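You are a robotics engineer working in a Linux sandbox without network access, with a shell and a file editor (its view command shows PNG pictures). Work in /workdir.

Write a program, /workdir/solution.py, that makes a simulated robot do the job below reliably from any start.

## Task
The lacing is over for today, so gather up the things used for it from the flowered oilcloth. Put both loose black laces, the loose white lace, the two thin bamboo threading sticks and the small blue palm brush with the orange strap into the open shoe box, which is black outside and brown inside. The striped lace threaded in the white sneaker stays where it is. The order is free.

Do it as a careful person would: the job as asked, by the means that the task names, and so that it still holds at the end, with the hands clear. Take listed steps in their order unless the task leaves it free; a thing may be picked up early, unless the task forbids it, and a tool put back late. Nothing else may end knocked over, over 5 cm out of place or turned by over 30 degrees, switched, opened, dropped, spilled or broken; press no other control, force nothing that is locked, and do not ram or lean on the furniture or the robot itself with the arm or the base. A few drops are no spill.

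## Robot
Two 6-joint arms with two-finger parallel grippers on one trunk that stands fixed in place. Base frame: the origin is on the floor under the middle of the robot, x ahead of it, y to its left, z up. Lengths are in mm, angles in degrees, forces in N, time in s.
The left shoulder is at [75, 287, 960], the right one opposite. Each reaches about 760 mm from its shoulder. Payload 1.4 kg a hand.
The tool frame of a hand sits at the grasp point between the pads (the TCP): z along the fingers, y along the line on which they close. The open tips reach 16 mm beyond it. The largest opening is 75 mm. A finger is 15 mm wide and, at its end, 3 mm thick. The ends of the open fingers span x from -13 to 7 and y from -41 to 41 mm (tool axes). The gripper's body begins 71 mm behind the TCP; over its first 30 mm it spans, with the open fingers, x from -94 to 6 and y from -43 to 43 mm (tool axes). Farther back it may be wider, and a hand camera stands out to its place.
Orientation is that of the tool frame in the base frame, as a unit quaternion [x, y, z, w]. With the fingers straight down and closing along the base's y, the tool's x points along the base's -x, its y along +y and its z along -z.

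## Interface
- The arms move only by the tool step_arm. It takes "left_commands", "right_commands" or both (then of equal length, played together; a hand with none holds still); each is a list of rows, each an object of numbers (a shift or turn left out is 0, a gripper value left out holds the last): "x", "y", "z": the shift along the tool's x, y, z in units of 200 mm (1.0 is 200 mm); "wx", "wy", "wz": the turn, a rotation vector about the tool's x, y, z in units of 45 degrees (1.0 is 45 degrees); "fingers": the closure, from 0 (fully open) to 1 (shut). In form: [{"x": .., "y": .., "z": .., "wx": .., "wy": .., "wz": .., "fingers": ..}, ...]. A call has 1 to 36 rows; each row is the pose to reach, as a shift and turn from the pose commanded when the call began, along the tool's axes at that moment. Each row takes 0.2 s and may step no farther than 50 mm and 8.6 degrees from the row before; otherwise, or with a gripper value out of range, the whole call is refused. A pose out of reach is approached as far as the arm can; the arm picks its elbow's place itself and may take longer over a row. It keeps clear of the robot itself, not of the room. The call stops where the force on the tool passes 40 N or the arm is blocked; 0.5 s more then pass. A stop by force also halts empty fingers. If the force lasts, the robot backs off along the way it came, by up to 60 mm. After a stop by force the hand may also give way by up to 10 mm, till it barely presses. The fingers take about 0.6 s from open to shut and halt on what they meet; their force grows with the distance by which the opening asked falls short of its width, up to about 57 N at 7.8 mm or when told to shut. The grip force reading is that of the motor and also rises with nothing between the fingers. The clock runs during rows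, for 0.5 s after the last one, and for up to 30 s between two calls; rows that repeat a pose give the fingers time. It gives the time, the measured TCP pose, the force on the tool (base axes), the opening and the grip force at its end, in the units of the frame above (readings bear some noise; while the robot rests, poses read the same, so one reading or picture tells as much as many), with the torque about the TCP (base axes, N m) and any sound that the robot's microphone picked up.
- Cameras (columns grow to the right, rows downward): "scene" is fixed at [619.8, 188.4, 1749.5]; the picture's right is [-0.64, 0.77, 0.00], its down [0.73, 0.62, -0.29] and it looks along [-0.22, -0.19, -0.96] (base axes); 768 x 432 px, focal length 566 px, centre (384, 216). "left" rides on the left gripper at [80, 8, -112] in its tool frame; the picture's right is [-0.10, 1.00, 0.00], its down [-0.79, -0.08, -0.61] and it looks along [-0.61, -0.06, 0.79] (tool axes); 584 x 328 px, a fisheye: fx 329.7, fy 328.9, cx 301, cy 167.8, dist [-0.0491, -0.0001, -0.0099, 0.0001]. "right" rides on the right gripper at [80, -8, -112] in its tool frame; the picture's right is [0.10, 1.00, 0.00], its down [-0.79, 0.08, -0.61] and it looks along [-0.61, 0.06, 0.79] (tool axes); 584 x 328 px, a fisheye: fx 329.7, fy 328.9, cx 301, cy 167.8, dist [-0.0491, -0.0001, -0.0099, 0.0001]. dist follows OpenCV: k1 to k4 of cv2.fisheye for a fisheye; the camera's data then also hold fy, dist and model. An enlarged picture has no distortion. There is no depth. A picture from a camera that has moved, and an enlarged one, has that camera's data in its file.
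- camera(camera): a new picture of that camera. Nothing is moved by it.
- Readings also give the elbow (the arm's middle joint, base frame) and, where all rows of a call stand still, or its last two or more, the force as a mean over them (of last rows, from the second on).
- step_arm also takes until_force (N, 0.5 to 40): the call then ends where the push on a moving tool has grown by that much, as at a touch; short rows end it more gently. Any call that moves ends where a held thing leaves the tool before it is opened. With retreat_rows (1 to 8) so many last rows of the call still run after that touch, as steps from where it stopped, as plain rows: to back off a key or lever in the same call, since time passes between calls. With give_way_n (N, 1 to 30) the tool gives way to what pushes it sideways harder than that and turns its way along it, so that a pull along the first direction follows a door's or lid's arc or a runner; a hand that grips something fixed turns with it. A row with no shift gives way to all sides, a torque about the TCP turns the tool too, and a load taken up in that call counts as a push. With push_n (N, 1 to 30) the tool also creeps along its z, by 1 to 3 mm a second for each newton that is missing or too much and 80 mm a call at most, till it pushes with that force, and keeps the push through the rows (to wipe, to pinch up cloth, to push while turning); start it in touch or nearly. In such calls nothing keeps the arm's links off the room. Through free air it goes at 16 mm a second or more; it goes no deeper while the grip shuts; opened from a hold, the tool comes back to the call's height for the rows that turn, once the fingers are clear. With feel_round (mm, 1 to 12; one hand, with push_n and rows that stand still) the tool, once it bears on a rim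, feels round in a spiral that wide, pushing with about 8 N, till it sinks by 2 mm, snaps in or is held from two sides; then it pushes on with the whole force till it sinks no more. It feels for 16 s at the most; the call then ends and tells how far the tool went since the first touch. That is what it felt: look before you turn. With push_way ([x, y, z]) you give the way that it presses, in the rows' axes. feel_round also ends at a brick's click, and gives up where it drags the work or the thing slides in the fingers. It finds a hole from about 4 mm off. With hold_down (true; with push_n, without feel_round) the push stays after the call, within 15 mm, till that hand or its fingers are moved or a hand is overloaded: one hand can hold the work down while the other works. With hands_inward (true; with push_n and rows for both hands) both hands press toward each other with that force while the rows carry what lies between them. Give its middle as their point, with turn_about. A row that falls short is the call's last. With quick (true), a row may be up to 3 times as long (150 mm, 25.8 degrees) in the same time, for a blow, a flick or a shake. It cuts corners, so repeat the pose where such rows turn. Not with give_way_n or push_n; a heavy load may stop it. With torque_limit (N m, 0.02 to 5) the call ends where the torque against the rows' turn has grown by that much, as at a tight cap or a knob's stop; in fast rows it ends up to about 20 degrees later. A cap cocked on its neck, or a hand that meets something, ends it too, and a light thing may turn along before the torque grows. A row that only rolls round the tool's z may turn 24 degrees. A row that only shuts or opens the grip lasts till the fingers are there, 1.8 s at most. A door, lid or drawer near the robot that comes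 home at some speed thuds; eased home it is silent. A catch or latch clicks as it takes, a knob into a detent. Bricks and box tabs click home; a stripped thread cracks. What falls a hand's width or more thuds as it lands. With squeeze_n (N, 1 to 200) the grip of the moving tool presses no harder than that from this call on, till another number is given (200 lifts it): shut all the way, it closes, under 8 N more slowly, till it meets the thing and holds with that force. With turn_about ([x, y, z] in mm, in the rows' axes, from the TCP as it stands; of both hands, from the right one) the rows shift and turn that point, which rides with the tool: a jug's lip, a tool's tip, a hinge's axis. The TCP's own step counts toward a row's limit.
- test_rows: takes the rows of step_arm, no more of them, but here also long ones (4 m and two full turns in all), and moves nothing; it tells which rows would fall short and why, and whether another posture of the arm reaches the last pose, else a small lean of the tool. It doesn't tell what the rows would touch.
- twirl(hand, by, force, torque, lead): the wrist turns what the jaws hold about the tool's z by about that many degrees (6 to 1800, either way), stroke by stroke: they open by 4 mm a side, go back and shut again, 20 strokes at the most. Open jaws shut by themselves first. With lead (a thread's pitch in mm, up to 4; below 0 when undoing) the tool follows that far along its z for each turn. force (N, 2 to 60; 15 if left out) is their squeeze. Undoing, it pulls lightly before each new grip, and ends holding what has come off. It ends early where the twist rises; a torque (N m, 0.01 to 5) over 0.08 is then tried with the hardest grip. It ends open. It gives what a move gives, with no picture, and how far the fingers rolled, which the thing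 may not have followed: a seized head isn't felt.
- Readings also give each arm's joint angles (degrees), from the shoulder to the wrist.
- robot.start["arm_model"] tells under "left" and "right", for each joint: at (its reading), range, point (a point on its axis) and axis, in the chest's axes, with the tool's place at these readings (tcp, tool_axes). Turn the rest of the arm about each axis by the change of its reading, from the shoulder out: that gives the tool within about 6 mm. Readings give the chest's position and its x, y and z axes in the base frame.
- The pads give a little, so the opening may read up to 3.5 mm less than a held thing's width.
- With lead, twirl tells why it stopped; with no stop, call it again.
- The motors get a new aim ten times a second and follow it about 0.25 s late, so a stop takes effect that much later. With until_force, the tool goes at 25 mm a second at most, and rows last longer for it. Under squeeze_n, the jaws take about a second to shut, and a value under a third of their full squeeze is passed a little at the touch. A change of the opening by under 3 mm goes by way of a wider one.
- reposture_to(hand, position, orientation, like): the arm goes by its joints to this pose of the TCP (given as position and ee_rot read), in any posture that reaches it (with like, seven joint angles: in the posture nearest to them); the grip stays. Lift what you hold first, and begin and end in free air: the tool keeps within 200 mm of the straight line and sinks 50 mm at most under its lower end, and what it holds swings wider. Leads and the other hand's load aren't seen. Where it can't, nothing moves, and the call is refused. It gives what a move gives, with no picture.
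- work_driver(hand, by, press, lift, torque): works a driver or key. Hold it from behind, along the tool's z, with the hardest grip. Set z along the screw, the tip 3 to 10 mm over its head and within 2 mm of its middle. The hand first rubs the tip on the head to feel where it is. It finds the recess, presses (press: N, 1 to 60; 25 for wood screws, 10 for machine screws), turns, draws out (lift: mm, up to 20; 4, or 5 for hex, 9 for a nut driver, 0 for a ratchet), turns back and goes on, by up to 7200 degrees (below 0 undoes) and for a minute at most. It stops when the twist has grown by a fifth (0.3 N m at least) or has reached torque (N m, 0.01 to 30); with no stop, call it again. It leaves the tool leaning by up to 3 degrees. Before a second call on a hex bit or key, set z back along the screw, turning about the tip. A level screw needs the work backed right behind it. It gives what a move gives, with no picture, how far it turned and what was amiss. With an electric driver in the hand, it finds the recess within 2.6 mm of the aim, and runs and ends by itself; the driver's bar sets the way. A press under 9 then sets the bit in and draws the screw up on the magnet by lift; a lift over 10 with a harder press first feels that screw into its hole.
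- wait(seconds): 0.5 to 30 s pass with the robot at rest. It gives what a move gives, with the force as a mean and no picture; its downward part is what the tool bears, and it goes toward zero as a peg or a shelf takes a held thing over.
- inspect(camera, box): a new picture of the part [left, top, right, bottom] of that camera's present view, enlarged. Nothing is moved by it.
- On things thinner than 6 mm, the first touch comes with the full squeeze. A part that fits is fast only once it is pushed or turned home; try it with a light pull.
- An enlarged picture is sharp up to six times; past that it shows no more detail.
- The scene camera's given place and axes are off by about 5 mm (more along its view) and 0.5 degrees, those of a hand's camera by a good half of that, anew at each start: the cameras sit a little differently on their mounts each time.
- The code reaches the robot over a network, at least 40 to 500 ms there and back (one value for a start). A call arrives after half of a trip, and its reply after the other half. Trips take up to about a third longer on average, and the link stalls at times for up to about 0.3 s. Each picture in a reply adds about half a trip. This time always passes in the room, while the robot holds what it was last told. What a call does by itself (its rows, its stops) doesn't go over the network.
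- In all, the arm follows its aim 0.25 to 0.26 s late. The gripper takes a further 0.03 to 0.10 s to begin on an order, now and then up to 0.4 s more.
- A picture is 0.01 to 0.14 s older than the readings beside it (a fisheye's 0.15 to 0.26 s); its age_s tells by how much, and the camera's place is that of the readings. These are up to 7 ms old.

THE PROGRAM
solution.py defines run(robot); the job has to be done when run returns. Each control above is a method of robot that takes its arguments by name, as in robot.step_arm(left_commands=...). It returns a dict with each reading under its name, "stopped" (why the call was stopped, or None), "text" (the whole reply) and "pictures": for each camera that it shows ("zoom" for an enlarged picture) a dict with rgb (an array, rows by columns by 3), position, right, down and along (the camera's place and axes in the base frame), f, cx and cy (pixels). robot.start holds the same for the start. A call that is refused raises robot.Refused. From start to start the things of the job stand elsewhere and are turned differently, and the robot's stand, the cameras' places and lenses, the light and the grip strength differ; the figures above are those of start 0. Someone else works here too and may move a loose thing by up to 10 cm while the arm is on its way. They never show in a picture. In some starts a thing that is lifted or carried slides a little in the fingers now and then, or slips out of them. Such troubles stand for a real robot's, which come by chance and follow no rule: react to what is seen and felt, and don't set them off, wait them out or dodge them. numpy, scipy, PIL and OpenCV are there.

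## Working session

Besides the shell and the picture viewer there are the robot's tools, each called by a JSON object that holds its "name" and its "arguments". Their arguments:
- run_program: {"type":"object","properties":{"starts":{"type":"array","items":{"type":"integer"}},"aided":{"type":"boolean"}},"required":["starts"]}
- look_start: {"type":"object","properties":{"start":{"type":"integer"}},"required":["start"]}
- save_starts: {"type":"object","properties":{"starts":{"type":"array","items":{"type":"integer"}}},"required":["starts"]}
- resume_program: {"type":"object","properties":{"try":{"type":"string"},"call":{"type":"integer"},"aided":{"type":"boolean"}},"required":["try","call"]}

Start 0 reads:
time: 0.0
left_position: [250.8, 105.1, 1027.5]
left_ee_rot: [0.001, 1.0, -0.004, -0.001]
left_force: [0.1, 0.7, -0.1]
left_wrist_torque: [-0.01, -0.01, -0.01]
left_finger_gap: 75.1
left_gripper_force: 0.0
left_joint angles: [39.5, 8.0, 0.0, 85.2, 86.6, 89.7, 39.4]
left_elbow: [104.1, 264.0, 1220.9]
right_position: [286.1, -173.0, 1026.9]
right_ee_rot: [-0.002, 1.0, -0.002, 0.002]
right_force: [0.2, -0.9, -0.7]
right_wrist_torque: [0.03, 0.02, -0.02]
right_finger_gap: 75.1
right_gripper_force: 0.1
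right_joint angles: [25.4, 6.5, 0.0, 87.0, 86.4, 90.2, 25.2]
right_elbow: [104.9, -279.0, 1221.9]
chest position: [0.3, 0.0, 960.0]
chest axes: [[1.0, 0.0, 0.0], [0.0, 1.0, 0.0], [0.0, 0.0, 1.0]]
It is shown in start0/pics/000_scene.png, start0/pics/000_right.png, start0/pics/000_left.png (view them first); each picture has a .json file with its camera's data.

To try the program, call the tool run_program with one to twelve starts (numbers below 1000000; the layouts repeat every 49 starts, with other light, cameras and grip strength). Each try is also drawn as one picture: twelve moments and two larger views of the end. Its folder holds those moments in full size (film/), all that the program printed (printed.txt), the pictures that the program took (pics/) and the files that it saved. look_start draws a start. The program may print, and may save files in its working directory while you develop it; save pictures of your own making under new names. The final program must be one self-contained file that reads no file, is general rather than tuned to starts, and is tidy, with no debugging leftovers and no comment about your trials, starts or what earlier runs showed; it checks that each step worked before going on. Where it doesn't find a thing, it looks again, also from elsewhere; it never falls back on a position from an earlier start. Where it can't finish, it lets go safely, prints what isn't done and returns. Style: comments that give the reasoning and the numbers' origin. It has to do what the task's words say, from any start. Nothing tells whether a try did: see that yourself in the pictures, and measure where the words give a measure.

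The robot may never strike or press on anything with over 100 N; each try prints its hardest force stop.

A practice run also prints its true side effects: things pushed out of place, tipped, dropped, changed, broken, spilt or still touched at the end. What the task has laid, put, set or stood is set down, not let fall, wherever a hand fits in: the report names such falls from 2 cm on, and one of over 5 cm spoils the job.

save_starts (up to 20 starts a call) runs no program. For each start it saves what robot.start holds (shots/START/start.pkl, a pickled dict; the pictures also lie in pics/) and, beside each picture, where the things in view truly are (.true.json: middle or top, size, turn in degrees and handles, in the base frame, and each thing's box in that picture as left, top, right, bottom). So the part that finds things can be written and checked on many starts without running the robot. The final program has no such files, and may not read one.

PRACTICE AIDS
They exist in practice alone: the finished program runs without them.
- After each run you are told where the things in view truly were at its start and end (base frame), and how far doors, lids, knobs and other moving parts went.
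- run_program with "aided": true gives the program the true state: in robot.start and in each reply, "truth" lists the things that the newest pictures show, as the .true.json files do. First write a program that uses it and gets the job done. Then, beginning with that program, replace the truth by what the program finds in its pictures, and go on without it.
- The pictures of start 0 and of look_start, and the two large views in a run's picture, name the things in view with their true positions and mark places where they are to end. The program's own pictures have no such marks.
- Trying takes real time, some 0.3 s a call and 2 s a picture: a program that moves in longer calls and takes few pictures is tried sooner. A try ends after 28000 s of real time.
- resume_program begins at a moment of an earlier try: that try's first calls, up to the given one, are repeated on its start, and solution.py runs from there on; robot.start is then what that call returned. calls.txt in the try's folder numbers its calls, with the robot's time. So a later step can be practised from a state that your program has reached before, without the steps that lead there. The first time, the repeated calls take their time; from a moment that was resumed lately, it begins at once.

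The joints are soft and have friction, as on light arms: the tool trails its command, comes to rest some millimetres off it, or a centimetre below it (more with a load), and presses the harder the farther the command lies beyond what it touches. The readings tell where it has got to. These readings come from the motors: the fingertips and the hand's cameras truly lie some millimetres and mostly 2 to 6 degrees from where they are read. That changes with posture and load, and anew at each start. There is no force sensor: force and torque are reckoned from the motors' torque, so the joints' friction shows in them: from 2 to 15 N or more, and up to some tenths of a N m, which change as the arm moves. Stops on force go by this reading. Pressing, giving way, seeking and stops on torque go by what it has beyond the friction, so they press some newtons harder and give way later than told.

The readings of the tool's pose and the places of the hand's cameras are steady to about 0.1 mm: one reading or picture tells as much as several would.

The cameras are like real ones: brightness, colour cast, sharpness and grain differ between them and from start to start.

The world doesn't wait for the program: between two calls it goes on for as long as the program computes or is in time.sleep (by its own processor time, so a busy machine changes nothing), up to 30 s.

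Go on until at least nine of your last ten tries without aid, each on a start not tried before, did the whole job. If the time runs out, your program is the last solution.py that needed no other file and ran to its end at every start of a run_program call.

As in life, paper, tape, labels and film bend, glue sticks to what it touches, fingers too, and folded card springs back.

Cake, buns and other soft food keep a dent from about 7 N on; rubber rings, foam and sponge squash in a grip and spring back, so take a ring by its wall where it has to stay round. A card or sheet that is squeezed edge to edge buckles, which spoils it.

```bash
cd /workdir; ls -laR . | head -50; cat start0/pics/*.json; nproc; free -g; python3 -c "import sys, numpy, scipy, cv2, PIL; print(sys.version, numpy.__version__, scipy.__version__, cv2.__version__, PIL.__version__)"; pip list 2>/dev/null
```

```text
.:
total 16
drwxr-xr-x  4 agent agent 4096 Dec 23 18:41 .
drwxr-xr-x 22 root  root  4096 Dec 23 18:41 ..
drwxr-xr-x  2 agent agent 4096 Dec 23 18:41 pics
drwxr-xr-x  3 agent agent 4096 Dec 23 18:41 start0

./pics:
total 8
drwxr-xr-x 2 agent agent 4096 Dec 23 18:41 .
drwxr-xr-x 4 agent agent 4096 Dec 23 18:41 ..

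./start0:
total 12
drwxr-xr-x 3 agent agent 4096 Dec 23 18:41 .
drwxr-xr-x 4 agent agent 4096 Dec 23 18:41 ..
drwxr-xr-x 2 agent agent 4096 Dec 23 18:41 pics

./start0/pics:
total 1088
drwxr-xr-x 2 agent agent   4096 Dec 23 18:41 .
drwxr-xr-x 3 agent agent   4096 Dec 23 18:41 ..
-rw-r--r-- 1 agent agent    276 Jan  1  1970 000_left.json
-rw-r--r-- 1 agent agent 287072 Jan  1  1970 000_left.png
-rw-r--r-- 1 agent agent    276 Jan  1  1970 000_right.json
-rw-r--r-- 1 agent agent 287347 Jan  1  1970 000_right.png
-rw-r--r-- 1 agent agent    195 Jan  1  1970 000_scene.json
-rw-r--r-- 1 agent agent 508925 Jan  1  1970 000_scene.png
{"position": [171.7, 114.2, 1138.4], "right": [0.0994, 0.9951, -0.0038], "down": [0.7881, -0.0764, 0.6108], "along": [0.6074, -0.0636, -0.7918], "f": 329.7, "cx": 301.0, "cy": 167.8, "fy": 328.9, "dist": [-0.0491, -0.0001, -0.0099, 0.0001], "model": "fisheye", "age_s": 0.221}{"position": [205.3, -181.1, 1138.7], "right": [-0.1015, 0.9948, -0.0002], "down": [0.7847, 0.0802, 0.6146], "along": [0.6114, 0.0623, -0.7888], "f": 329.7, "cx": 301.0, "cy": 167.8, "fy": 328.9, "dist": [-0.0491, -0.0001, -0.0099, 0.0001], "model": "fisheye", "age_s": 0.195}{"position": [619.8, 188.4, 1749.5], "right": [-0.6441, 0.765, 0.0], "down": [0.7314, 0.6158, -0.2931], "along": [-0.2242, -0.1888, -0.9561], "f": 565.5, "cx": 384.0, "cy": 216.0, "age_s": 0.088}2
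               total        used        free      shared  buff/cache   available
Mem:               3           0           3           0           0           3
Swap:              0           0           0
3.13.15 (main, Aug  5 2026, 12:25:43) [GCC 15.3.0] 2.3.5 1.16.1 4.12.0 12.3.0
```

View /workdir/start0/pics/000_scene.png

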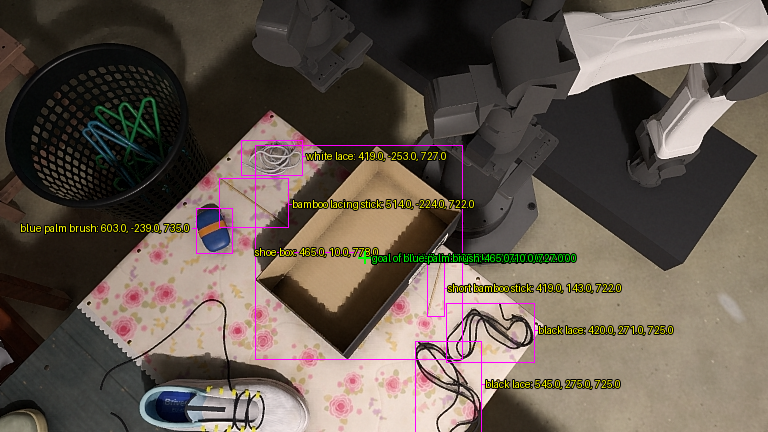

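View /workdir/start0/pics/000_left.png

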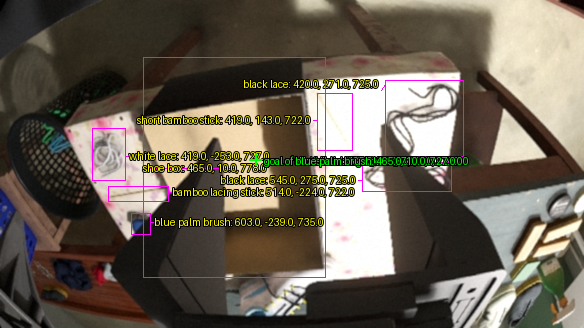

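View /workdir/start0/pics/000_right.png

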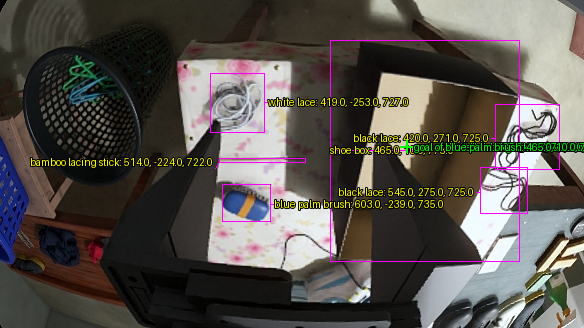

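{"name": "save_starts", "arguments": {"starts": [0,1,2,3,4,5,6,7,8,9,10,11,12,13,14,15,16,17,18,19]}}

```text
shots/0: start.pkl, pics/000_scene.true.json, pics/000_right.true.json, pics/000_left.true.json
shots/1: start.pkl, pics/000_scene.true.json, pics/000_right.true.json, pics/000_left.true.json
shots/2: start.pkl, pics/000_scene.true.json, pics/000_right.true.json, pics/000_left.true.json
shots/3: start.pkl, pics/000_scene.true.json, pics/000_right.true.json, pics/000_left.true.json
shots/4: start.pkl, pics/000_scene.true.json, pics/000_right.true.json, pics/000_left.true.json
shots/5: start.pkl, pics/000_scene.true.json, pics/000_right.true.json, pics/000_left.true.json
shots/6: start.pkl, pics/000_scene.true.json, pics/000_right.true.json, pics/000_left.true.json
shots/7: start.pkl, pics/000_scene.true.json, pics/000_right.true.json, pics/000_left.true.json
shots/8: start.pkl, pics/000_scene.true.json, pics/000_right.true.json, pics/000_left.true.json
shots/9: start.pkl, pics/000_scene.true.json, pics/000_right.true.json, pics/000_left.true.json
shots/10: start.pkl, pics/000_scene.true.json, pics/000_right.true.json, pics/000_left.true.json
shots/11: start.pkl, pics/000_scene.true.json, pics/000_right.true.json, pics/000_left.true.json
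shots/12: start.pkl, pics/000_scene.true.json, pics/000_right.true.json, pics/000_left.true.json
shots/13: start.pkl, pics/000_scene.true.json, pics/000_right.true.json, pics/000_left.true.json
shots/14: start.pkl, pics/000_scene.true.json, pics/000_right.true.json, pics/000_left.true.json
shots/15: start.pkl, pics/000_scene.true.json, pics/000_right.true.json, pics/000_left.true.json
shots/16: start.pkl, pics/000_scene.true.json, pics/000_right.true.json, pics/000_left.true.json
shots/17: start.pkl, pics/000_scene.true.json, pics/000_right.true.json, pics/000_left.true.json
shots/18: start.pkl, pics/000_scene.true.json, pics/000_right.true.json, pics/000_left.true.json
shots/19: start.pkl, pics/000_scene.true.json, pics/000_right.true.json, pics/000_left.true.json
```

{"name": "look_start", "arguments": {"start": 1}}

```text
time: 0.0
left_position: [305.9, 298.1, 1026.7]
left_ee_rot: [0.004, 1.0, -0.003, 0.0]
left_force: [0.3, -0.1, -1.3]
left_wrist_torque: [0.01, 0.0, 0.0]
left_finger_gap: 75.1
left_gripper_force: 0.2
left_joint angles: [0.3, 4.6, 0.0, 89.2, 86.2, 89.6, -0.2]
left_elbow: [101.0, 300.1, 1223.0]
right_position: [318.1, -233.1, 1027.0]
right_ee_rot: [0.001, 1.0, 0.003, 0.0]
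right_force: [0.9, -0.1, 0.3]
right_wrist_torque: [0.02, -0.01, -0.02]
right_finger_gap: 75.1
right_gripper_force: 0.2
right_joint angles: [12.3, 9.0, 0.0, 84.1, 86.8, 89.7, 12.4]
right_elbow: [119.9, -287.0, 1221.0]
chest position: [0.1, -0.1, 960.0]
chest axes: [[1.0, 0.0, 0.0], [0.0, 1.0, 0.0], [0.0, 0.0, 1.0]]
pictures: runs/002_start1/pics/000_scene.png, runs/002_start1/pics/000_right.png, runs/002_start1/pics/000_left.png
```

```bash
cd /workdir; ls -R shots/0; cat shots/0/pics/000_scene.true.json; echo; python3 -c "
import pickle
d=pickle.load(open('shots/0/start.pkl','rb'))
for k,v in d.items():
    if k=='pictures':
        for c,p in v.items():
            print(c,{kk:(vv if kk!='rgb' else vv.shape) for kk,vv in p.items()})
    else: print(k,':',v)
"
```

```text
shots/0:
pics
start.pkl

shots/0/pics:
000_left.json
000_left.png
000_left.true.json
000_right.json
000_right.png
000_right.true.json
000_scene.json
000_scene.png
000_scene.true.json
{"time_s": 0.0, "things": [{"name": "black lace", "centre": [420.0, 271.0, 725.0], "corners": [[369.0, 252.0, 724.0], [477.0, 218.0, 722.0], [501.0, 251.0, 722.0], [391.0, 336.0, 727.0]], "top_z": 735.0, "box": [446, 303, 534, 362]}, {"name": "shoe box", "centre": [465.0, 10.0, 778.0], "size": [311.0, 191.0, 116.0], "yaw": 180.0, "tilt": 0, "foot_top_z": [720.0, 836.0], "box": [255, 145, 462, 359]}, {"name": "black lace", "centre": [545.0, 275.0, 725.0], "corners": [[502.0, 212.0, 722.0], [518.0, 182.0, 724.0], [616.0, 335.0, 722.0], [563.0, 347.0, 724.0]], "top_z": 731.0, "box": [415, 341, 481, 432]}, {"name": "bamboo lacing stick", "centre": [514.0, -224.0, 722.0], "size": [170.0, 4.0, 4.0], "yaw": 94.0, "tilt": 0, "foot_top_z": [720.0, 724.0], "box": [219, 178, 288, 227]}, {"name": "short bamboo stick", "centre": [419.0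, 143.0, 722.0], "size": [115.0, 4.0, 4.0], "yaw": 23.0, "tilt": 0, "foot_top_z": [720.0, 724.0], "box": [427, 256, 444, 316]}, {"name": "white lace", "centre": [419.0, -253.0, 727.0], "corners": [[369.0, -254.0, 722.0], [470.0, -300.0, 722.0], [454.0, -244.0, 722.0], [387.0, -217.0, 722.0]], "top_z": 745.0, "box": [241, 140, 302, 175]}, {"name": "blue palm brush", "centre": [603.0, -239.0, 735.0], "size": [82.0, 50.0, 29.0], "yaw": 65.0, "tilt": 0, "foot_top_z": [720.0, 749.0], "box": [196, 208, 232, 253]}]}
stopped : None
text : time: 0.0
left_position: [250.8, 105.1, 1027.5]
left_ee_rot: [0.001, 1.0, -0.004, -0.001]
left_force: [0.1, 0.7, -0.1]
left_wrist_torque: [-0.01, -0.01, -0.01]
left_finger_gap: 75.1
left_gripper_force: 0.0
left_joint angles: [39.5, 8.0, 0.0, 85.2, 86.6, 89.7, 39.4]
left_elbow: [104.1, 264.0, 1220.9]
right_position: [286.1, -173.0, 1026.9]
right_ee_rot: [-0.002, 1.0, -0.002, 0.002]
right_force: [0.2, -0.9, -0.7]
right_wrist_torque: [0.03, 0.02, -0.02]
right_finger_gap: 75.1
right_gripper_force: 0.1
right_joint angles: [25.4, 6.5, 0.0, 87.0, 86.4, 90.2, 25.2]
right_elbow: [104.9, -279.0, 1221.9]
chest position: [0.3, 0.0, 960.0]
chest axes: [[1.0, 0.0, 0.0], [0.0, 1.0, 0.0], [0.0, 0.0, 1.0]]
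time : 0.0
left_position : [250.8, 105.1, 1027.5]
left_ee_rot : [0.001, 1.0, -0.004, -0.001]
left_force : [0.1, 0.7, -0.1]
left_wrist_torque : [-0.01, -0.01, -0.01]
left_finger_gap : 75.1
left_gripper_force : 0.0
left_joint angles : [39.5, 8.0, 0.0, 85.2, 86.6, 89.7, 39.4]
left_elbow : [104.1, 264.0, 1220.9]
right_position : [286.1, -173.0, 1026.9]
right_ee_rot : [-0.002, 1.0, -0.002, 0.002]
right_force : [0.2, -0.9, -0.7]
right_wrist_torque : [0.03, 0.02, -0.02]
right_finger_gap : 75.1
right_gripper_force : 0.1
right_joint angles : [25.4, 6.5, 0.0, 87.0, 86.4, 90.2, 25.2]
right_elbow : [104.9, -279.0, 1221.9]
chest position : [0.3, 0.0, 960.0]
chest axes : [[1.0, 0.0, 0.0], [0.0, 1.0, 0.0], [0.0, 0.0, 1.0]]
scene {'position': array([ 619.8,  188.4, 1749.5]), 'right': array([-0.6441,  0.765 ,  0.    ]), 'down': array([ 0.7314,  0.6158, -0.2931]), 'along': array([-0.2242, -0.1888, -0.9561]), 'f': 565.5, 'cx': 384.0, 'cy': 216.0, 'age_s': 0.088, 'rgb': (432, 768, 3)}
right {'position': array([ 205.3, -181.1, 1138.7]), 'right': array([-1.015e-01,  9.948e-01, -2.000e-04]), 'down': array([0.7847, 0.0802, 0.6146]), 'along': array([ 0.6114,  0.0623, -0.7888]), 'f': 329.7, 'cx': 301.0, 'cy': 167.8, 'fy': 328.9, 'dist': array([-0.0491, -0.0001, -0.0099,  0.0001]), 'model': 'fisheye', 'age_s': 0.195, 'rgb': (328, 584, 3)}
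left {'position': array([ 171.7,  114.2, 1138.4]), 'right': array([ 0.0994,  0.9951, -0.0038]), 'down': array([ 0.7881, -0.0764,  0.6108]), 'along': array([ 0.6074, -0.0636, -0.7918]), 'f': 329.7, 'cx': 301.0, 'cy': 167.8, 'fy': 328.9, 'dist': array([-0.0491, -0.0001, -0.0099,  0.0001]), 'model': 'fisheye', 'age_s': 0.221, 'rgb': (328, 584, 3)}
arm_model : {'left': {'at': [39.52, 7.99, 0.0, 85.22, 86.61, 89.66, 39.38], 'range': [[-148.0, 173.0], [-88.0, 118.0], [0.0, 0.0], [2.0, 175.0], [-88.0, 88.0], [2.0, 178.0], [-118.0, 118.0]], 'point': [[60.0, 300.0, -40.9], [75.4, 287.3, 0.0], [75.4, 287.3, 0.0], [103.7, 263.9, 261.4], [295.0, 106.1, 307.6], [325.7, 80.8, 233.7], [295.1, 105.7, 198.3]], 'axis': [[0.0, 0.0, -1.0], [0.6364, 0.7714, 0.0], [0.0, 0.0, 0.0], [0.6364, 0.7714, 0.0], [0.6364, 0.7714, 0.0], [0.7714, -0.6364, 0.0031], [0.0015, 0.0066, 1.0]], 'slides': [False, False, False, False, False, False, False], 'tcp': [250.9, 105.0, 67.4], 'tool_axes': [[-1.0, 0.0025, 0.0014], [0.0025, 1.0, -0.0066], [-0.0015, -0.0066, -1.0]]}, 'right': {'at': [25.35, 6.51, 0.0, 86.96, 86.43, 90.23, 25.17], 'range': [[-148.0, 173.0], [-88.0, 118.0], [0.0, 0.0], [2.0, 175.0], [-88.0, 88.0], [2.0, 178.0], [-118.0, 118.0]], 'point': [[60.0, -300.0, -40.9], [78.1, -291.4, 0.0], [78.1, -291.4, 0.0], [105.1, -278.6, 262.3], [329.4, -172.3, 307.4], [365.2, -155.4, 233.5], [329.6, -172.4, 198.1]], 'axis': [[0.0, 0.0, 1.0], [-0.4282, 0.9037, 0.0], [0.0, 0.0, 0.0], [-0.4282, 0.9037, 0.0], [-0.4282, 0.9037, 0.0], [-0.9037, -0.4282, -0.0019], [0.0035, -0.0028, -1.0]], 'slides': [False, False, False, False, False, False, False], 'tcp': [286.1, -172.9, 66.9], 'tool_axes': [[-1.0, -0.0032, -0.0035], [-0.0032, 1.0, -0.0028], [0.0035, -0.0028, -1.0]]}}
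```

{"name": "save_starts", "arguments": {"starts": [20,21,22,23,24,25,26,27,28,29,30,31,32,33,34,35,36,37,38,39]}}

```text
shots/20: start.pkl, pics/000_scene.true.json, pics/000_right.true.json, pics/000_left.true.json
shots/21: start.pkl, pics/000_scene.true.json, pics/000_right.true.json, pics/000_left.true.json
shots/22: start.pkl, pics/000_scene.true.json, pics/000_right.true.json, pics/000_left.true.json
shots/23: start.pkl, pics/000_scene.true.json, pics/000_right.true.json, pics/000_left.true.json
shots/24: start.pkl, pics/000_scene.true.json, pics/000_right.true.json, pics/000_left.true.json
shots/25: start.pkl, pics/000_scene.true.json, pics/000_right.true.json, pics/000_left.true.json
shots/26: start.pkl, pics/000_scene.true.json, pics/000_right.true.json, pics/000_left.true.json
shots/27: start.pkl, pics/000_scene.true.json, pics/000_right.true.json, pics/000_left.true.json
shots/28: start.pkl, pics/000_scene.true.json, pics/000_right.true.json, pics/000_left.true.json
shots/29: start.pkl, pics/000_scene.true.json, pics/000_right.true.json, pics/000_left.true.json
shots/30: start.pkl, pics/000_scene.true.json, pics/000_right.true.json, pics/000_left.true.json
shots/31: start.pkl, pics/000_scene.true.json, pics/000_right.true.json, pics/000_left.true.json
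shots/32: start.pkl, pics/000_scene.true.json, pics/000_right.true.json, pics/000_left.true.json
shots/33: start.pkl, pics/000_scene.true.json, pics/000_right.true.json, pics/000_left.true.json
shots/34: start.pkl, pics/000_scene.true.json, pics/000_right.true.json, pics/000_left.true.json
shots/35: start.pkl, pics/000_scene.true.json, pics/000_right.true.json, pics/000_left.true.json
shots/36: start.pkl, pics/000_scene.true.json, pics/000_right.true.json, pics/000_left.true.json
shots/37: start.pkl, pics/000_scene.true.json, pics/000_right.true.json, pics/000_left.true.json
shots/38: start.pkl, pics/000_scene.true.json, pics/000_right.true.json, pics/000_left.true.json
shots/39: start.pkl, pics/000_scene.true.json, pics/000_right.true.json, pics/000_left.true.json
```

```bash
cd /workdir; mkdir -p dev v; cat > dev/mosaic.py <<'E'
import pickle,sys,cv2,numpy as np
def load(i): return pickle.load(open(f'/workdir/shots/{i}/start.pkl','rb'))
if __name__=='__main__':
    cam=sys.argv[1]; ids=[int(a) for a in sys.argv[3:]]
    ims=[]
    for i in ids:
        im=load(i)['pictures'][cam]['rgb'][:,:,::-1].copy()
        cv2.putText(im,str(i),(5,25),0,0.9,(0,255,255),2)
        ims.append(im)
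    while len(ims)%2: ims.append(ims[0]*0)
    cv2.imwrite(sys.argv[2],np.vstack([np.hstack(ims[k:k+2]) for k in range(0,len(ims),2)]))
E
python3 dev/mosaic.py scene v/m1.png 0 1 2 3 4 5; python3 dev/mosaic.py scene v/m2.png 6 7 8 9 10 11; python3 dev/mosaic.py scene v/m3.png 12 13 14 15 16 17
python3 - <<'E'
import json,pickle,numpy as np
for i in range(40):
    d=pickle.load(open(f'/workdir/shots/{i}/start.pkl','rb'))
    T={}
    for c in ['scene','left','right']:
        for t in json.load(open(f'/workdir/shots/{i}/pics/000_{c}.true.json'))['things']:
            T[(t['name'],tuple(t['centre']))]=t
    s=d['pictures']['scene']
    print(i,'cam',s['position'],s['f'],'n',len(T), 'L',d['left_position'],'R',d['right_position'], d['chest position'])
    print('    ',' | '.join(f"{k[0][:11]} {int(t['centre'][0])},{int(t['centre'][1])},{int(t['centre'][2])} {t.get('yaw','')}" for k,t in sorted(T.items())))
E
```

```text
0 cam [ 619.8  188.4 1749.5] 565.5 n 7 L [250.8, 105.1, 1027.5] R [286.1, -173.0, 1026.9] [0.3, 0.0, 960.0]
     bamboo laci 514,-224,722 94.0 | black lace 420,271,725  | black lace 545,275,725  | blue palm b 603,-239,735 65.0 | shoe box 465,10,778 180.0 | short bambo 419,143,722 23.0 | white lace 419,-253,727 
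1 cam [ 760.3 -221.2 2034.1] 593.5 n 7 L [305.9, 298.1, 1026.7] R [318.1, -233.1, 1027.0] [0.1, -0.1, 960.0]
     bamboo laci 410,-215,722 -180.0 | black lace 370,221,725  | black lace 495,225,725  | blue palm b 542,-198,734 -66.0 | shoe box 386,-42,778 -87.0 | short bambo 369,148,722 -1.0 | white lace 369,-303,727 
2 cam [ 619.7 -336.4 2071.3] 593.5 n 7 L [261.2, 75.4, 1027.3] R [301.3, -145.3, 1027.4] [-0.0, 0.1, 960.0]
     bamboo laci 388,-159,722 -6.0 | black lace 370,271,725  | black lace 495,275,725  | blue palm b 525,-246,734 159.0 | shoe box 442,-37,778 1.0 | short bambo 342,174,722 35.0 | white lace 369,-253,727 
3 cam [ 545.3   70.3 1762.1] 521.3 n 7 L [303.0, 300.5, 1025.1] R [282.2, -175.6, 1026.4] [0.0, -0.1, 960.0]
     bamboo laci 410,-256,722 4.0 | black lace 420,221,725  | black lace 545,225,725  | blue palm b 616,-187,735 -85.0 | shoe box 453,-42,778 88.0 | short bambo 430,125,722 -180.0 | white lace 419,-302,727 
4 cam [ 468.2  178.8 1758.8] 480.7 n 7 L [262.3, 77.9, 1027.2] R [288.4, -166.2, 1027.5] [-0.1, -0.3, 959.9]
     bamboo laci 445,-194,722 -9.0 | black lace 370,271,725  | black lace 495,275,725  | blue palm b 444,-290,734 81.0 | shoe box 414,4,778 95.0 | short bambo 380,175,722 -180.0 | white lace 369,-253,727 
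5 cam [ 623.5    4.5 2149.3] 593.5 n 7 L [305.7, 300.7, 1026.8] R [290.0, -164.5, 1027.7] [-0.1, 0.0, 960.1]
     bamboo laci 484,-258,722 -180.0 | black lace 370,221,725  | black lace 495,225,725  | blue palm b 503,-350,734 80.0 | shoe box 415,-40,778 -180.0 | short bambo 424,84,722 -180.0 | white lace 369,-302,727 
6 cam [ 420.1  -38.3 1773.3] 546.3 n 7 L [248.9, 111.2, 1027.0] R [249.7, -113.7, 1026.5] [-0.0, 0.1, 960.1]
     bamboo laci 456,-177,722 7.0 | black lace 370,271,725  | black lace 495,275,725  | blue palm b 462,-255,734 83.0 | shoe box 428,15,778 -162.0 | short bambo 412,168,722 175.0 | white lace 369,-252,727 
7 cam [ 467.4 -179.  2092.7] 593.5 n 7 L [262.6, 78.7, 1027.0] R [289.5, -165.6, 1027.5] [-0.1, -0.1, 960.2]
     bamboo laci 582,-125,722 4.0 | black lace 420,271,725  | black lace 545,275,725  | blue palm b 518,-223,734 -164.0 | shoe box 480,-6,778 174.0 | short bambo 443,160,722 147.0 | white lace 419,-253,727 
8 cam [ 635.7  175.9 1727.5] 590.9 n 7 L [248.1, 112.3, 1027.2] R [253.9, -103.4, 1026.9] [-0.0, 0.0, 960.0]
     bamboo laci 523,-121,722 12.0 | black lace 420,271,725  | black lace 545,275,725  | blue palm b 571,-226,734 -104.0 | shoe box 505,27,778 177.0 | short bambo 430,175,722 -180.0 | white lace 419,-252,727 
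9 cam [ 523.6 -217.2 2147.6] 593.5 n 7 L [306.0, 302.5, 1026.4] R [287.6, -168.6, 1027.4] [-0.0, -0.1, 959.9]
     bamboo laci 422,-189,722 11.0 | black lace 420,221,725  | black lace 545,225,725  | blue palm b 509,-348,734 -73.0 | shoe box 498,-70,778 -1.0 | short bambo 386,109,722 151.0 | white lace 419,-302,727 
10 cam [ 430.7 -238.5 1741.1] 512.9 n 7 L [251.7, 102.6, 1027.6] R [255.5, -98.3, 1027.6] [-0.1, 0.1, 960.1]
     bamboo laci 464,-150,722 -5.0 | black lace 420,271,725  | black lace 545,275,725  | blue palm b 493,-255,734 -85.0 | shoe box 504,-13,778 6.0 | short bambo 460,155,722 -20.0 | white lace 419,-253,727 
11 cam [ 390.6  139.9 1828.3] 474.3 n 7 L [254.4, 99.5, 1027.4] R [250.1, -111.1, 1026.8] [-0.0, -0.0, 960.1]
     bamboo laci 466,-138,722 -10.0 | black lace 420,321,725  | black lace 545,325,725  | blue palm b 672,-238,734 89.0 | shoe box 490,35,778 -167.0 | short bambo 544,201,722 -4.0 | white lace 419,-202,727 
12 cam [ 486.1   32.2 2131.7] 593.5 n 7 L [280.9, 182.0, 1026.6] R [399.3, -299.6, 884.7] [0.1, -0.1, 960.0]
     bamboo laci 339,-115,722 -7.0 | black lace 320,321,725  | black lace 445,325,725  | blue palm b 508,-129,735 -48.0 | shoe box 393,44,778 177.0 | short bambo 319,194,722 162.0 | white lace 319,-203,727 
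13 cam [ 112.8   24.1 1795.1] 593.5 n 7 L [306.0, 298.4, 1026.7] R [315.6, -235.4, 1026.9] [0.1, 0.0, 960.1]
     bamboo laci 360,-215,722 -180.0 | black lace 320,221,725  | black lace 445,225,725  | blue palm b 421,-347,734 57.0 | shoe box 395,-39,778 94.0 | short bambo 330,125,722 -180.0 | white lace 319,-303,727 
14 cam [ 555.5   76.4 1759.8] 587.3 n 7 L [306.1, 298.2, 1027.1] R [308.1, -246.6, 1027.2] [-0.0, -0.1, 959.8]
     bamboo laci 381,-303,722 -90.0 | black lace 320,221,725  | black lace 445,225,725  | blue palm b 487,-273,734 154.0 | shoe box 376,-55,778 -175.0 | short bambo 350,127,722 32.0 | white lace 319,-303,727 
15 cam [ 604.5  -35.7 1721.1] 537.2 n 7 L [305.8, 299.9, 1025.1] R [299.6, -149.6, 1027.8] [-0.1, -0.1, 959.9]
     bamboo laci 360,-165,722 -180.0 | black lace 320,271,725  | black lace 445,275,725  | blue palm b 447,-231,734 166.0 | shoe box 383,-44,778 -9.0 | short bambo 358,150,722 67.0 | white lace 319,-253,727 
16 cam [ 727.5   20.5 2095.7] 593.5 n 7 L [261.9, 79.2, 1027.1] R [299.4, -151.0, 1027.6] [-0.1, 0.1, 960.1]
     bamboo laci 460,-165,722 -180.0 | black lace 420,271,725  | black lace 545,275,725  | blue palm b 510,-284,734 69.0 | shoe box 524,8,778 92.0 | short bambo 430,175,722 -180.0 | white lace 419,-253,727 
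17 cam [ 674.8   62.4 1789.8] 593.5 n 7 L [251.2, 109.4, 1027.0] R [288.2, -166.6, 1027.3] [0.0, 0.1, 960.0]
     bamboo laci 590,-157,722 161.0 | black lace 420,271,725  | black lace 545,275,725  | blue palm b 656,-255,734 -68.0 | shoe box 465,10,778 180.0 | short bambo 438,184,722 6.0 | white lace 419,-253,727 
18 cam [ 669.6 -189.6 1766.3] 478.2 n 7 L [306.5, 298.3, 1027.5] R [315.1, -236.7, 1027.3] [0.3, 0.0, 960.0]
     bamboo laci 458,-314,722 94.0 | black lace 370,221,725  | black lace 495,225,725  | blue palm b 559,-327,734 102.0 | shoe box 439,-47,778 -173.0 | short bambo 350,92,722 -168.0 | white lace 369,-303,727 
19 cam [ 570.7  165.7 1702.4] 529.3 n 7 L [255.0, 99.4, 1026.9] R [256.0, -97.5, 1027.1] [0.0, -0.1, 960.1]
     bamboo laci 324,-147,722 1.0 | black lace 320,271,725  | black lace 445,275,725  | blue palm b 413,-206,734 157.0 | shoe box 368,4,778 -8.0 | short bambo 315,188,722 -25.0 | white lace 319,-252,727 
20 cam [ 601.6 -239.7 1742.3] 475.7 n 7 L [259.3, 82.8, 1027.8] R [291.9, -159.2, 1026.8] [-0.0, -0.0, 959.9]
     bamboo laci 410,-215,722 -180.0 | black lace 370,221,725  | black lace 495,225,725  | blue palm b 465,-341,734 149.0 | shoe box 455,-66,778 -8.0 | short bambo 338,137,722 160.0 | white lace 369,-302,727 
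21 cam [ 747.    19.9 2097.5] 593.5 n 7 L [255.8, 99.6, 1027.1] R [245.6, -117.0, 1027.2] [-0.2, 0.1, 960.1]
     bamboo laci 423,-184,722 -177.0 | black lace 370,271,725  | black lace 495,275,725  | blue palm b 538,-272,734 -49.0 | shoe box 396,-1,778 -87.0 | short bambo 380,175,722 -180.0 | white lace 369,-252,727 
22 cam [ 544.2  -20.3 2128.3] 593.5 n 7 L [259.4, 88.9, 1027.1] R [287.5, -167.9, 1027.6] [0.0, 0.0, 960.1]
     bamboo laci 486,-147,722 21.0 | black lace 370,271,725  | black lace 495,275,725  | blue palm b 522,-268,734 -1.0 | shoe box 458,17,778 -180.0 | short bambo 345,144,722 178.0 | white lace 369,-253,727 
23 cam [ 577.3   14.4 1775.1] 593.5 n 7 L [259.2, 88.2, 1027.3] R [289.6, -166.3, 1027.8] [0.0, 0.2, 959.9]
     bamboo laci 469,-182,722 -2.0 | black lace 420,271,725  | black lace 545,275,725  | blue palm b 557,-246,734 165.0 | shoe box 532,-4,778 89.0 | short bambo 388,108,722 76.0 | white lace 419,-253,727 
24 cam [ 354.6  116.7 1849.5] 544.8 n 7 L [305.8, 298.8, 1026.8] R [309.1, -244.2, 1027.2] [-0.0, 0.1, 959.9]
     bamboo laci 360,-215,722 -180.0 | black lace 320,221,725  | black lace 445,225,725  | blue palm b 559,-342,735 -165.0 | shoe box 377,-42,778 -166.0 | short bambo 374,114,722 -172.0 | white lace 319,-303,727 
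25 cam [ 443.6 -120.9 1786.2] 522.4 n 7 L [260.5, 95.5, 1027.4] R [289.5, -163.4, 1027.1] [0.3, -0.0, 960.0]
     bamboo laci 410,-165,722 -180.0 | black lace 370,271,725  | black lace 495,275,725  | blue palm b 530,-284,734 5.0 | shoe box 447,-25,778 -5.0 | short bambo 388,159,722 -173.0 | white lace 369,-253,727 
26 cam [ 429.3  -79.7 1790.1] 561.9 n 7 L [259.3, 88.3, 1027.1] R [257.7, -92.9, 1027.6] [0.0, -0.0, 960.0]
     bamboo laci 462,-119,722 -9.0 | black lace 370,271,725  | black lace 495,275,725  | blue palm b 482,-287,734 -62.0 | shoe box 415,10,778 -180.0 | short bambo 389,198,722 13.0 | white lace 369,-252,727 
27 cam [ 625.1   69.1 1795. ] 593.5 n 7 L [305.7, 300.3, 1027.2] R [298.4, -149.3, 1027.0] [0.1, 0.1, 960.0]
     bamboo laci 409,-199,722 7.0 | black lace 370,271,725  | black lace 495,275,725  | blue palm b 575,-281,735 -136.0 | shoe box 454,-44,778 -171.0 | short bambo 385,185,722 25.0 | white lace 369,-253,727 
28 cam [ 564.5  243.1 1715.6] 534.8 n 7 L [305.4, 299.9, 1027.5] R [301.8, -145.1, 1027.5] [-0.1, -0.1, 960.0]
     bamboo laci 404,-169,722 -175.0 | black lace 370,221,725  | black lace 495,225,725  | blue palm b 463,-267,734 -72.0 | shoe box 439,7,778 -173.0 | short bambo 380,125,722 -180.0 | white lace 369,-302,727 
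29 cam [ 407.5  210.1 1809. ] 518.1 n 7 L [250.0, 113.8, 1027.0] R [255.6, -99.4, 1027.2] [-0.1, -0.1, 959.8]
     bamboo laci 439,-140,722 1.0 | black lace 370,321,725  | black lace 495,325,725  | blue palm b 583,-237,735 71.0 | shoe box 439,29,778 -159.0 | short bambo 450,220,722 -179.0 | white lace 369,-203,727 
30 cam [ 478.1  100.1 1767.9] 574.4 n 7 L [298.6, 147.3, 1027.6] R [260.5, -82.7, 1027.2] [-0.0, -0.1, 959.9]
     bamboo laci 389,-103,722 2.0 | black lace 370,271,725  | black lace 495,275,725  | blue palm b 546,-190,735 -125.0 | shoe box 444,61,778 4.0 | short bambo 380,175,722 -180.0 | white lace 369,-253,727 
31 cam [ 404.6  283.1 1761.3] 528.8 n 7 L [262.0, 80.3, 1026.7] R [246.8, -118.6, 1026.4] [0.1, 0.0, 960.0]
     bamboo laci 460,-158,722 -153.0 | black lace 320,271,725  | black lace 445,275,725  | blue palm b 526,-289,735 -107.0 | shoe box 361,43,778 -1.0 | short bambo 346,181,722 27.0 | white lace 319,-252,727 
32 cam [ 387.4  109.7 1803.9] 476.7 n 7 L [273.3, 65.4, 1026.6] R [247.9, -111.7, 1027.5] [-0.0, 0.1, 959.9]
     bamboo laci 557,-168,722 164.0 | black lace 420,271,725  | black lace 545,275,725  | blue palm b 614,-257,734 108.0 | shoe box 484,-4,778 166.0 | short bambo 443,157,722 5.0 | white lace 419,-252,727 
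33 cam [ 179.6  136.7 1776.4] 578.0 n 7 L [305.2, 300.4, 1027.0] R [285.3, -171.0, 1027.2] [-0.1, 0.0, 960.0]
     bamboo laci 348,-199,722 -174.0 | black lace 320,221,725  | black lace 445,225,725  | blue palm b 474,-256,734 107.0 | shoe box 397,-56,778 -174.0 | short bambo 371,82,722 172.0 | white lace 319,-302,727 
34 cam [ 414.8  145.2 1814. ] 570.6 n 7 L [247.8, 116.1, 1026.8] R [257.9, -91.9, 1027.0] [-0.0, -0.0, 960.0]
     bamboo laci 446,-104,722 -163.0 | black lace 420,321,725  | black lace 545,325,725  | blue palm b 640,-159,735 137.0 | shoe box 465,60,778 -180.0 | short bambo 388,201,722 153.0 | white lace 419,-202,727 
35 cam [ 596.1  135.4 1784.1] 562.6 n 7 L [254.0, 101.8, 1026.9] R [295.7, -155.0, 1027.3] [-0.0, 0.2, 960.1]
     bamboo laci 361,-148,722 -34.0 | black lace 370,271,725  | black lace 495,275,725  | blue palm b 572,-284,735 -19.0 | shoe box 415,10,778 180.0 | short bambo 355,163,722 156.0 | white lace 369,-253,727 
36 cam [ 591.4  -85.2 2108.6] 593.5 n 7 L [261.6, 80.9, 1027.3] R [282.7, -175.5, 1027.4] [0.1, 0.0, 959.9]
     bamboo laci 468,-259,722 -8.0 | black lace 320,221,725  | black lace 445,225,725  | blue palm b 423,-330,734 99.0 | shoe box 365,-40,778 -180.0 | short bambo 312,106,722 -31.0 | white lace 319,-302,727 
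37 cam [ 471.9 -156.  2188. ] 593.5 n 7 L [303.1, 300.9, 1027.0] R [285.0, -172.9, 1027.0] [-0.0, -0.1, 960.1]
     bamboo laci 323,-228,722 14.0 | black lace 320,221,725  | black lace 445,225,725  | blue palm b 543,-327,735 11.0 | shoe box 375,-40,778 1.0 | short bambo 351,92,722 177.0 | white lace 319,-302,727 
38 cam [6.6580e+02 1.3000e+00 1.7627e+03] 593.5 n 7 L [306.4, 300.2, 1026.1] R [286.4, -166.7, 1026.9] [0.0, 0.1, 959.8]
     bamboo laci 389,-171,722 -162.0 | black lace 370,271,725  | black lace 495,275,725  | blue palm b 538,-277,734 105.0 | shoe box 415,10,778 180.0 | short bambo 380,156,722 -141.0 | white lace 369,-253,727 
39 cam [ 486.   185.8 1753.8] 526.6 n 7 L [261.0, 78.1, 1027.2] R [255.8, -98.3, 1027.1] [0.2, 0.0, 960.1]
     bamboo laci 483,-155,722 13.0 | black lace 420,271,725  | black lace 545,275,725  | blue palm b 550,-225,734 114.0 | shoe box 465,10,778 -180.0 | short bambo 448,166,722 -134.0 | white lace 419,-252,727 
```

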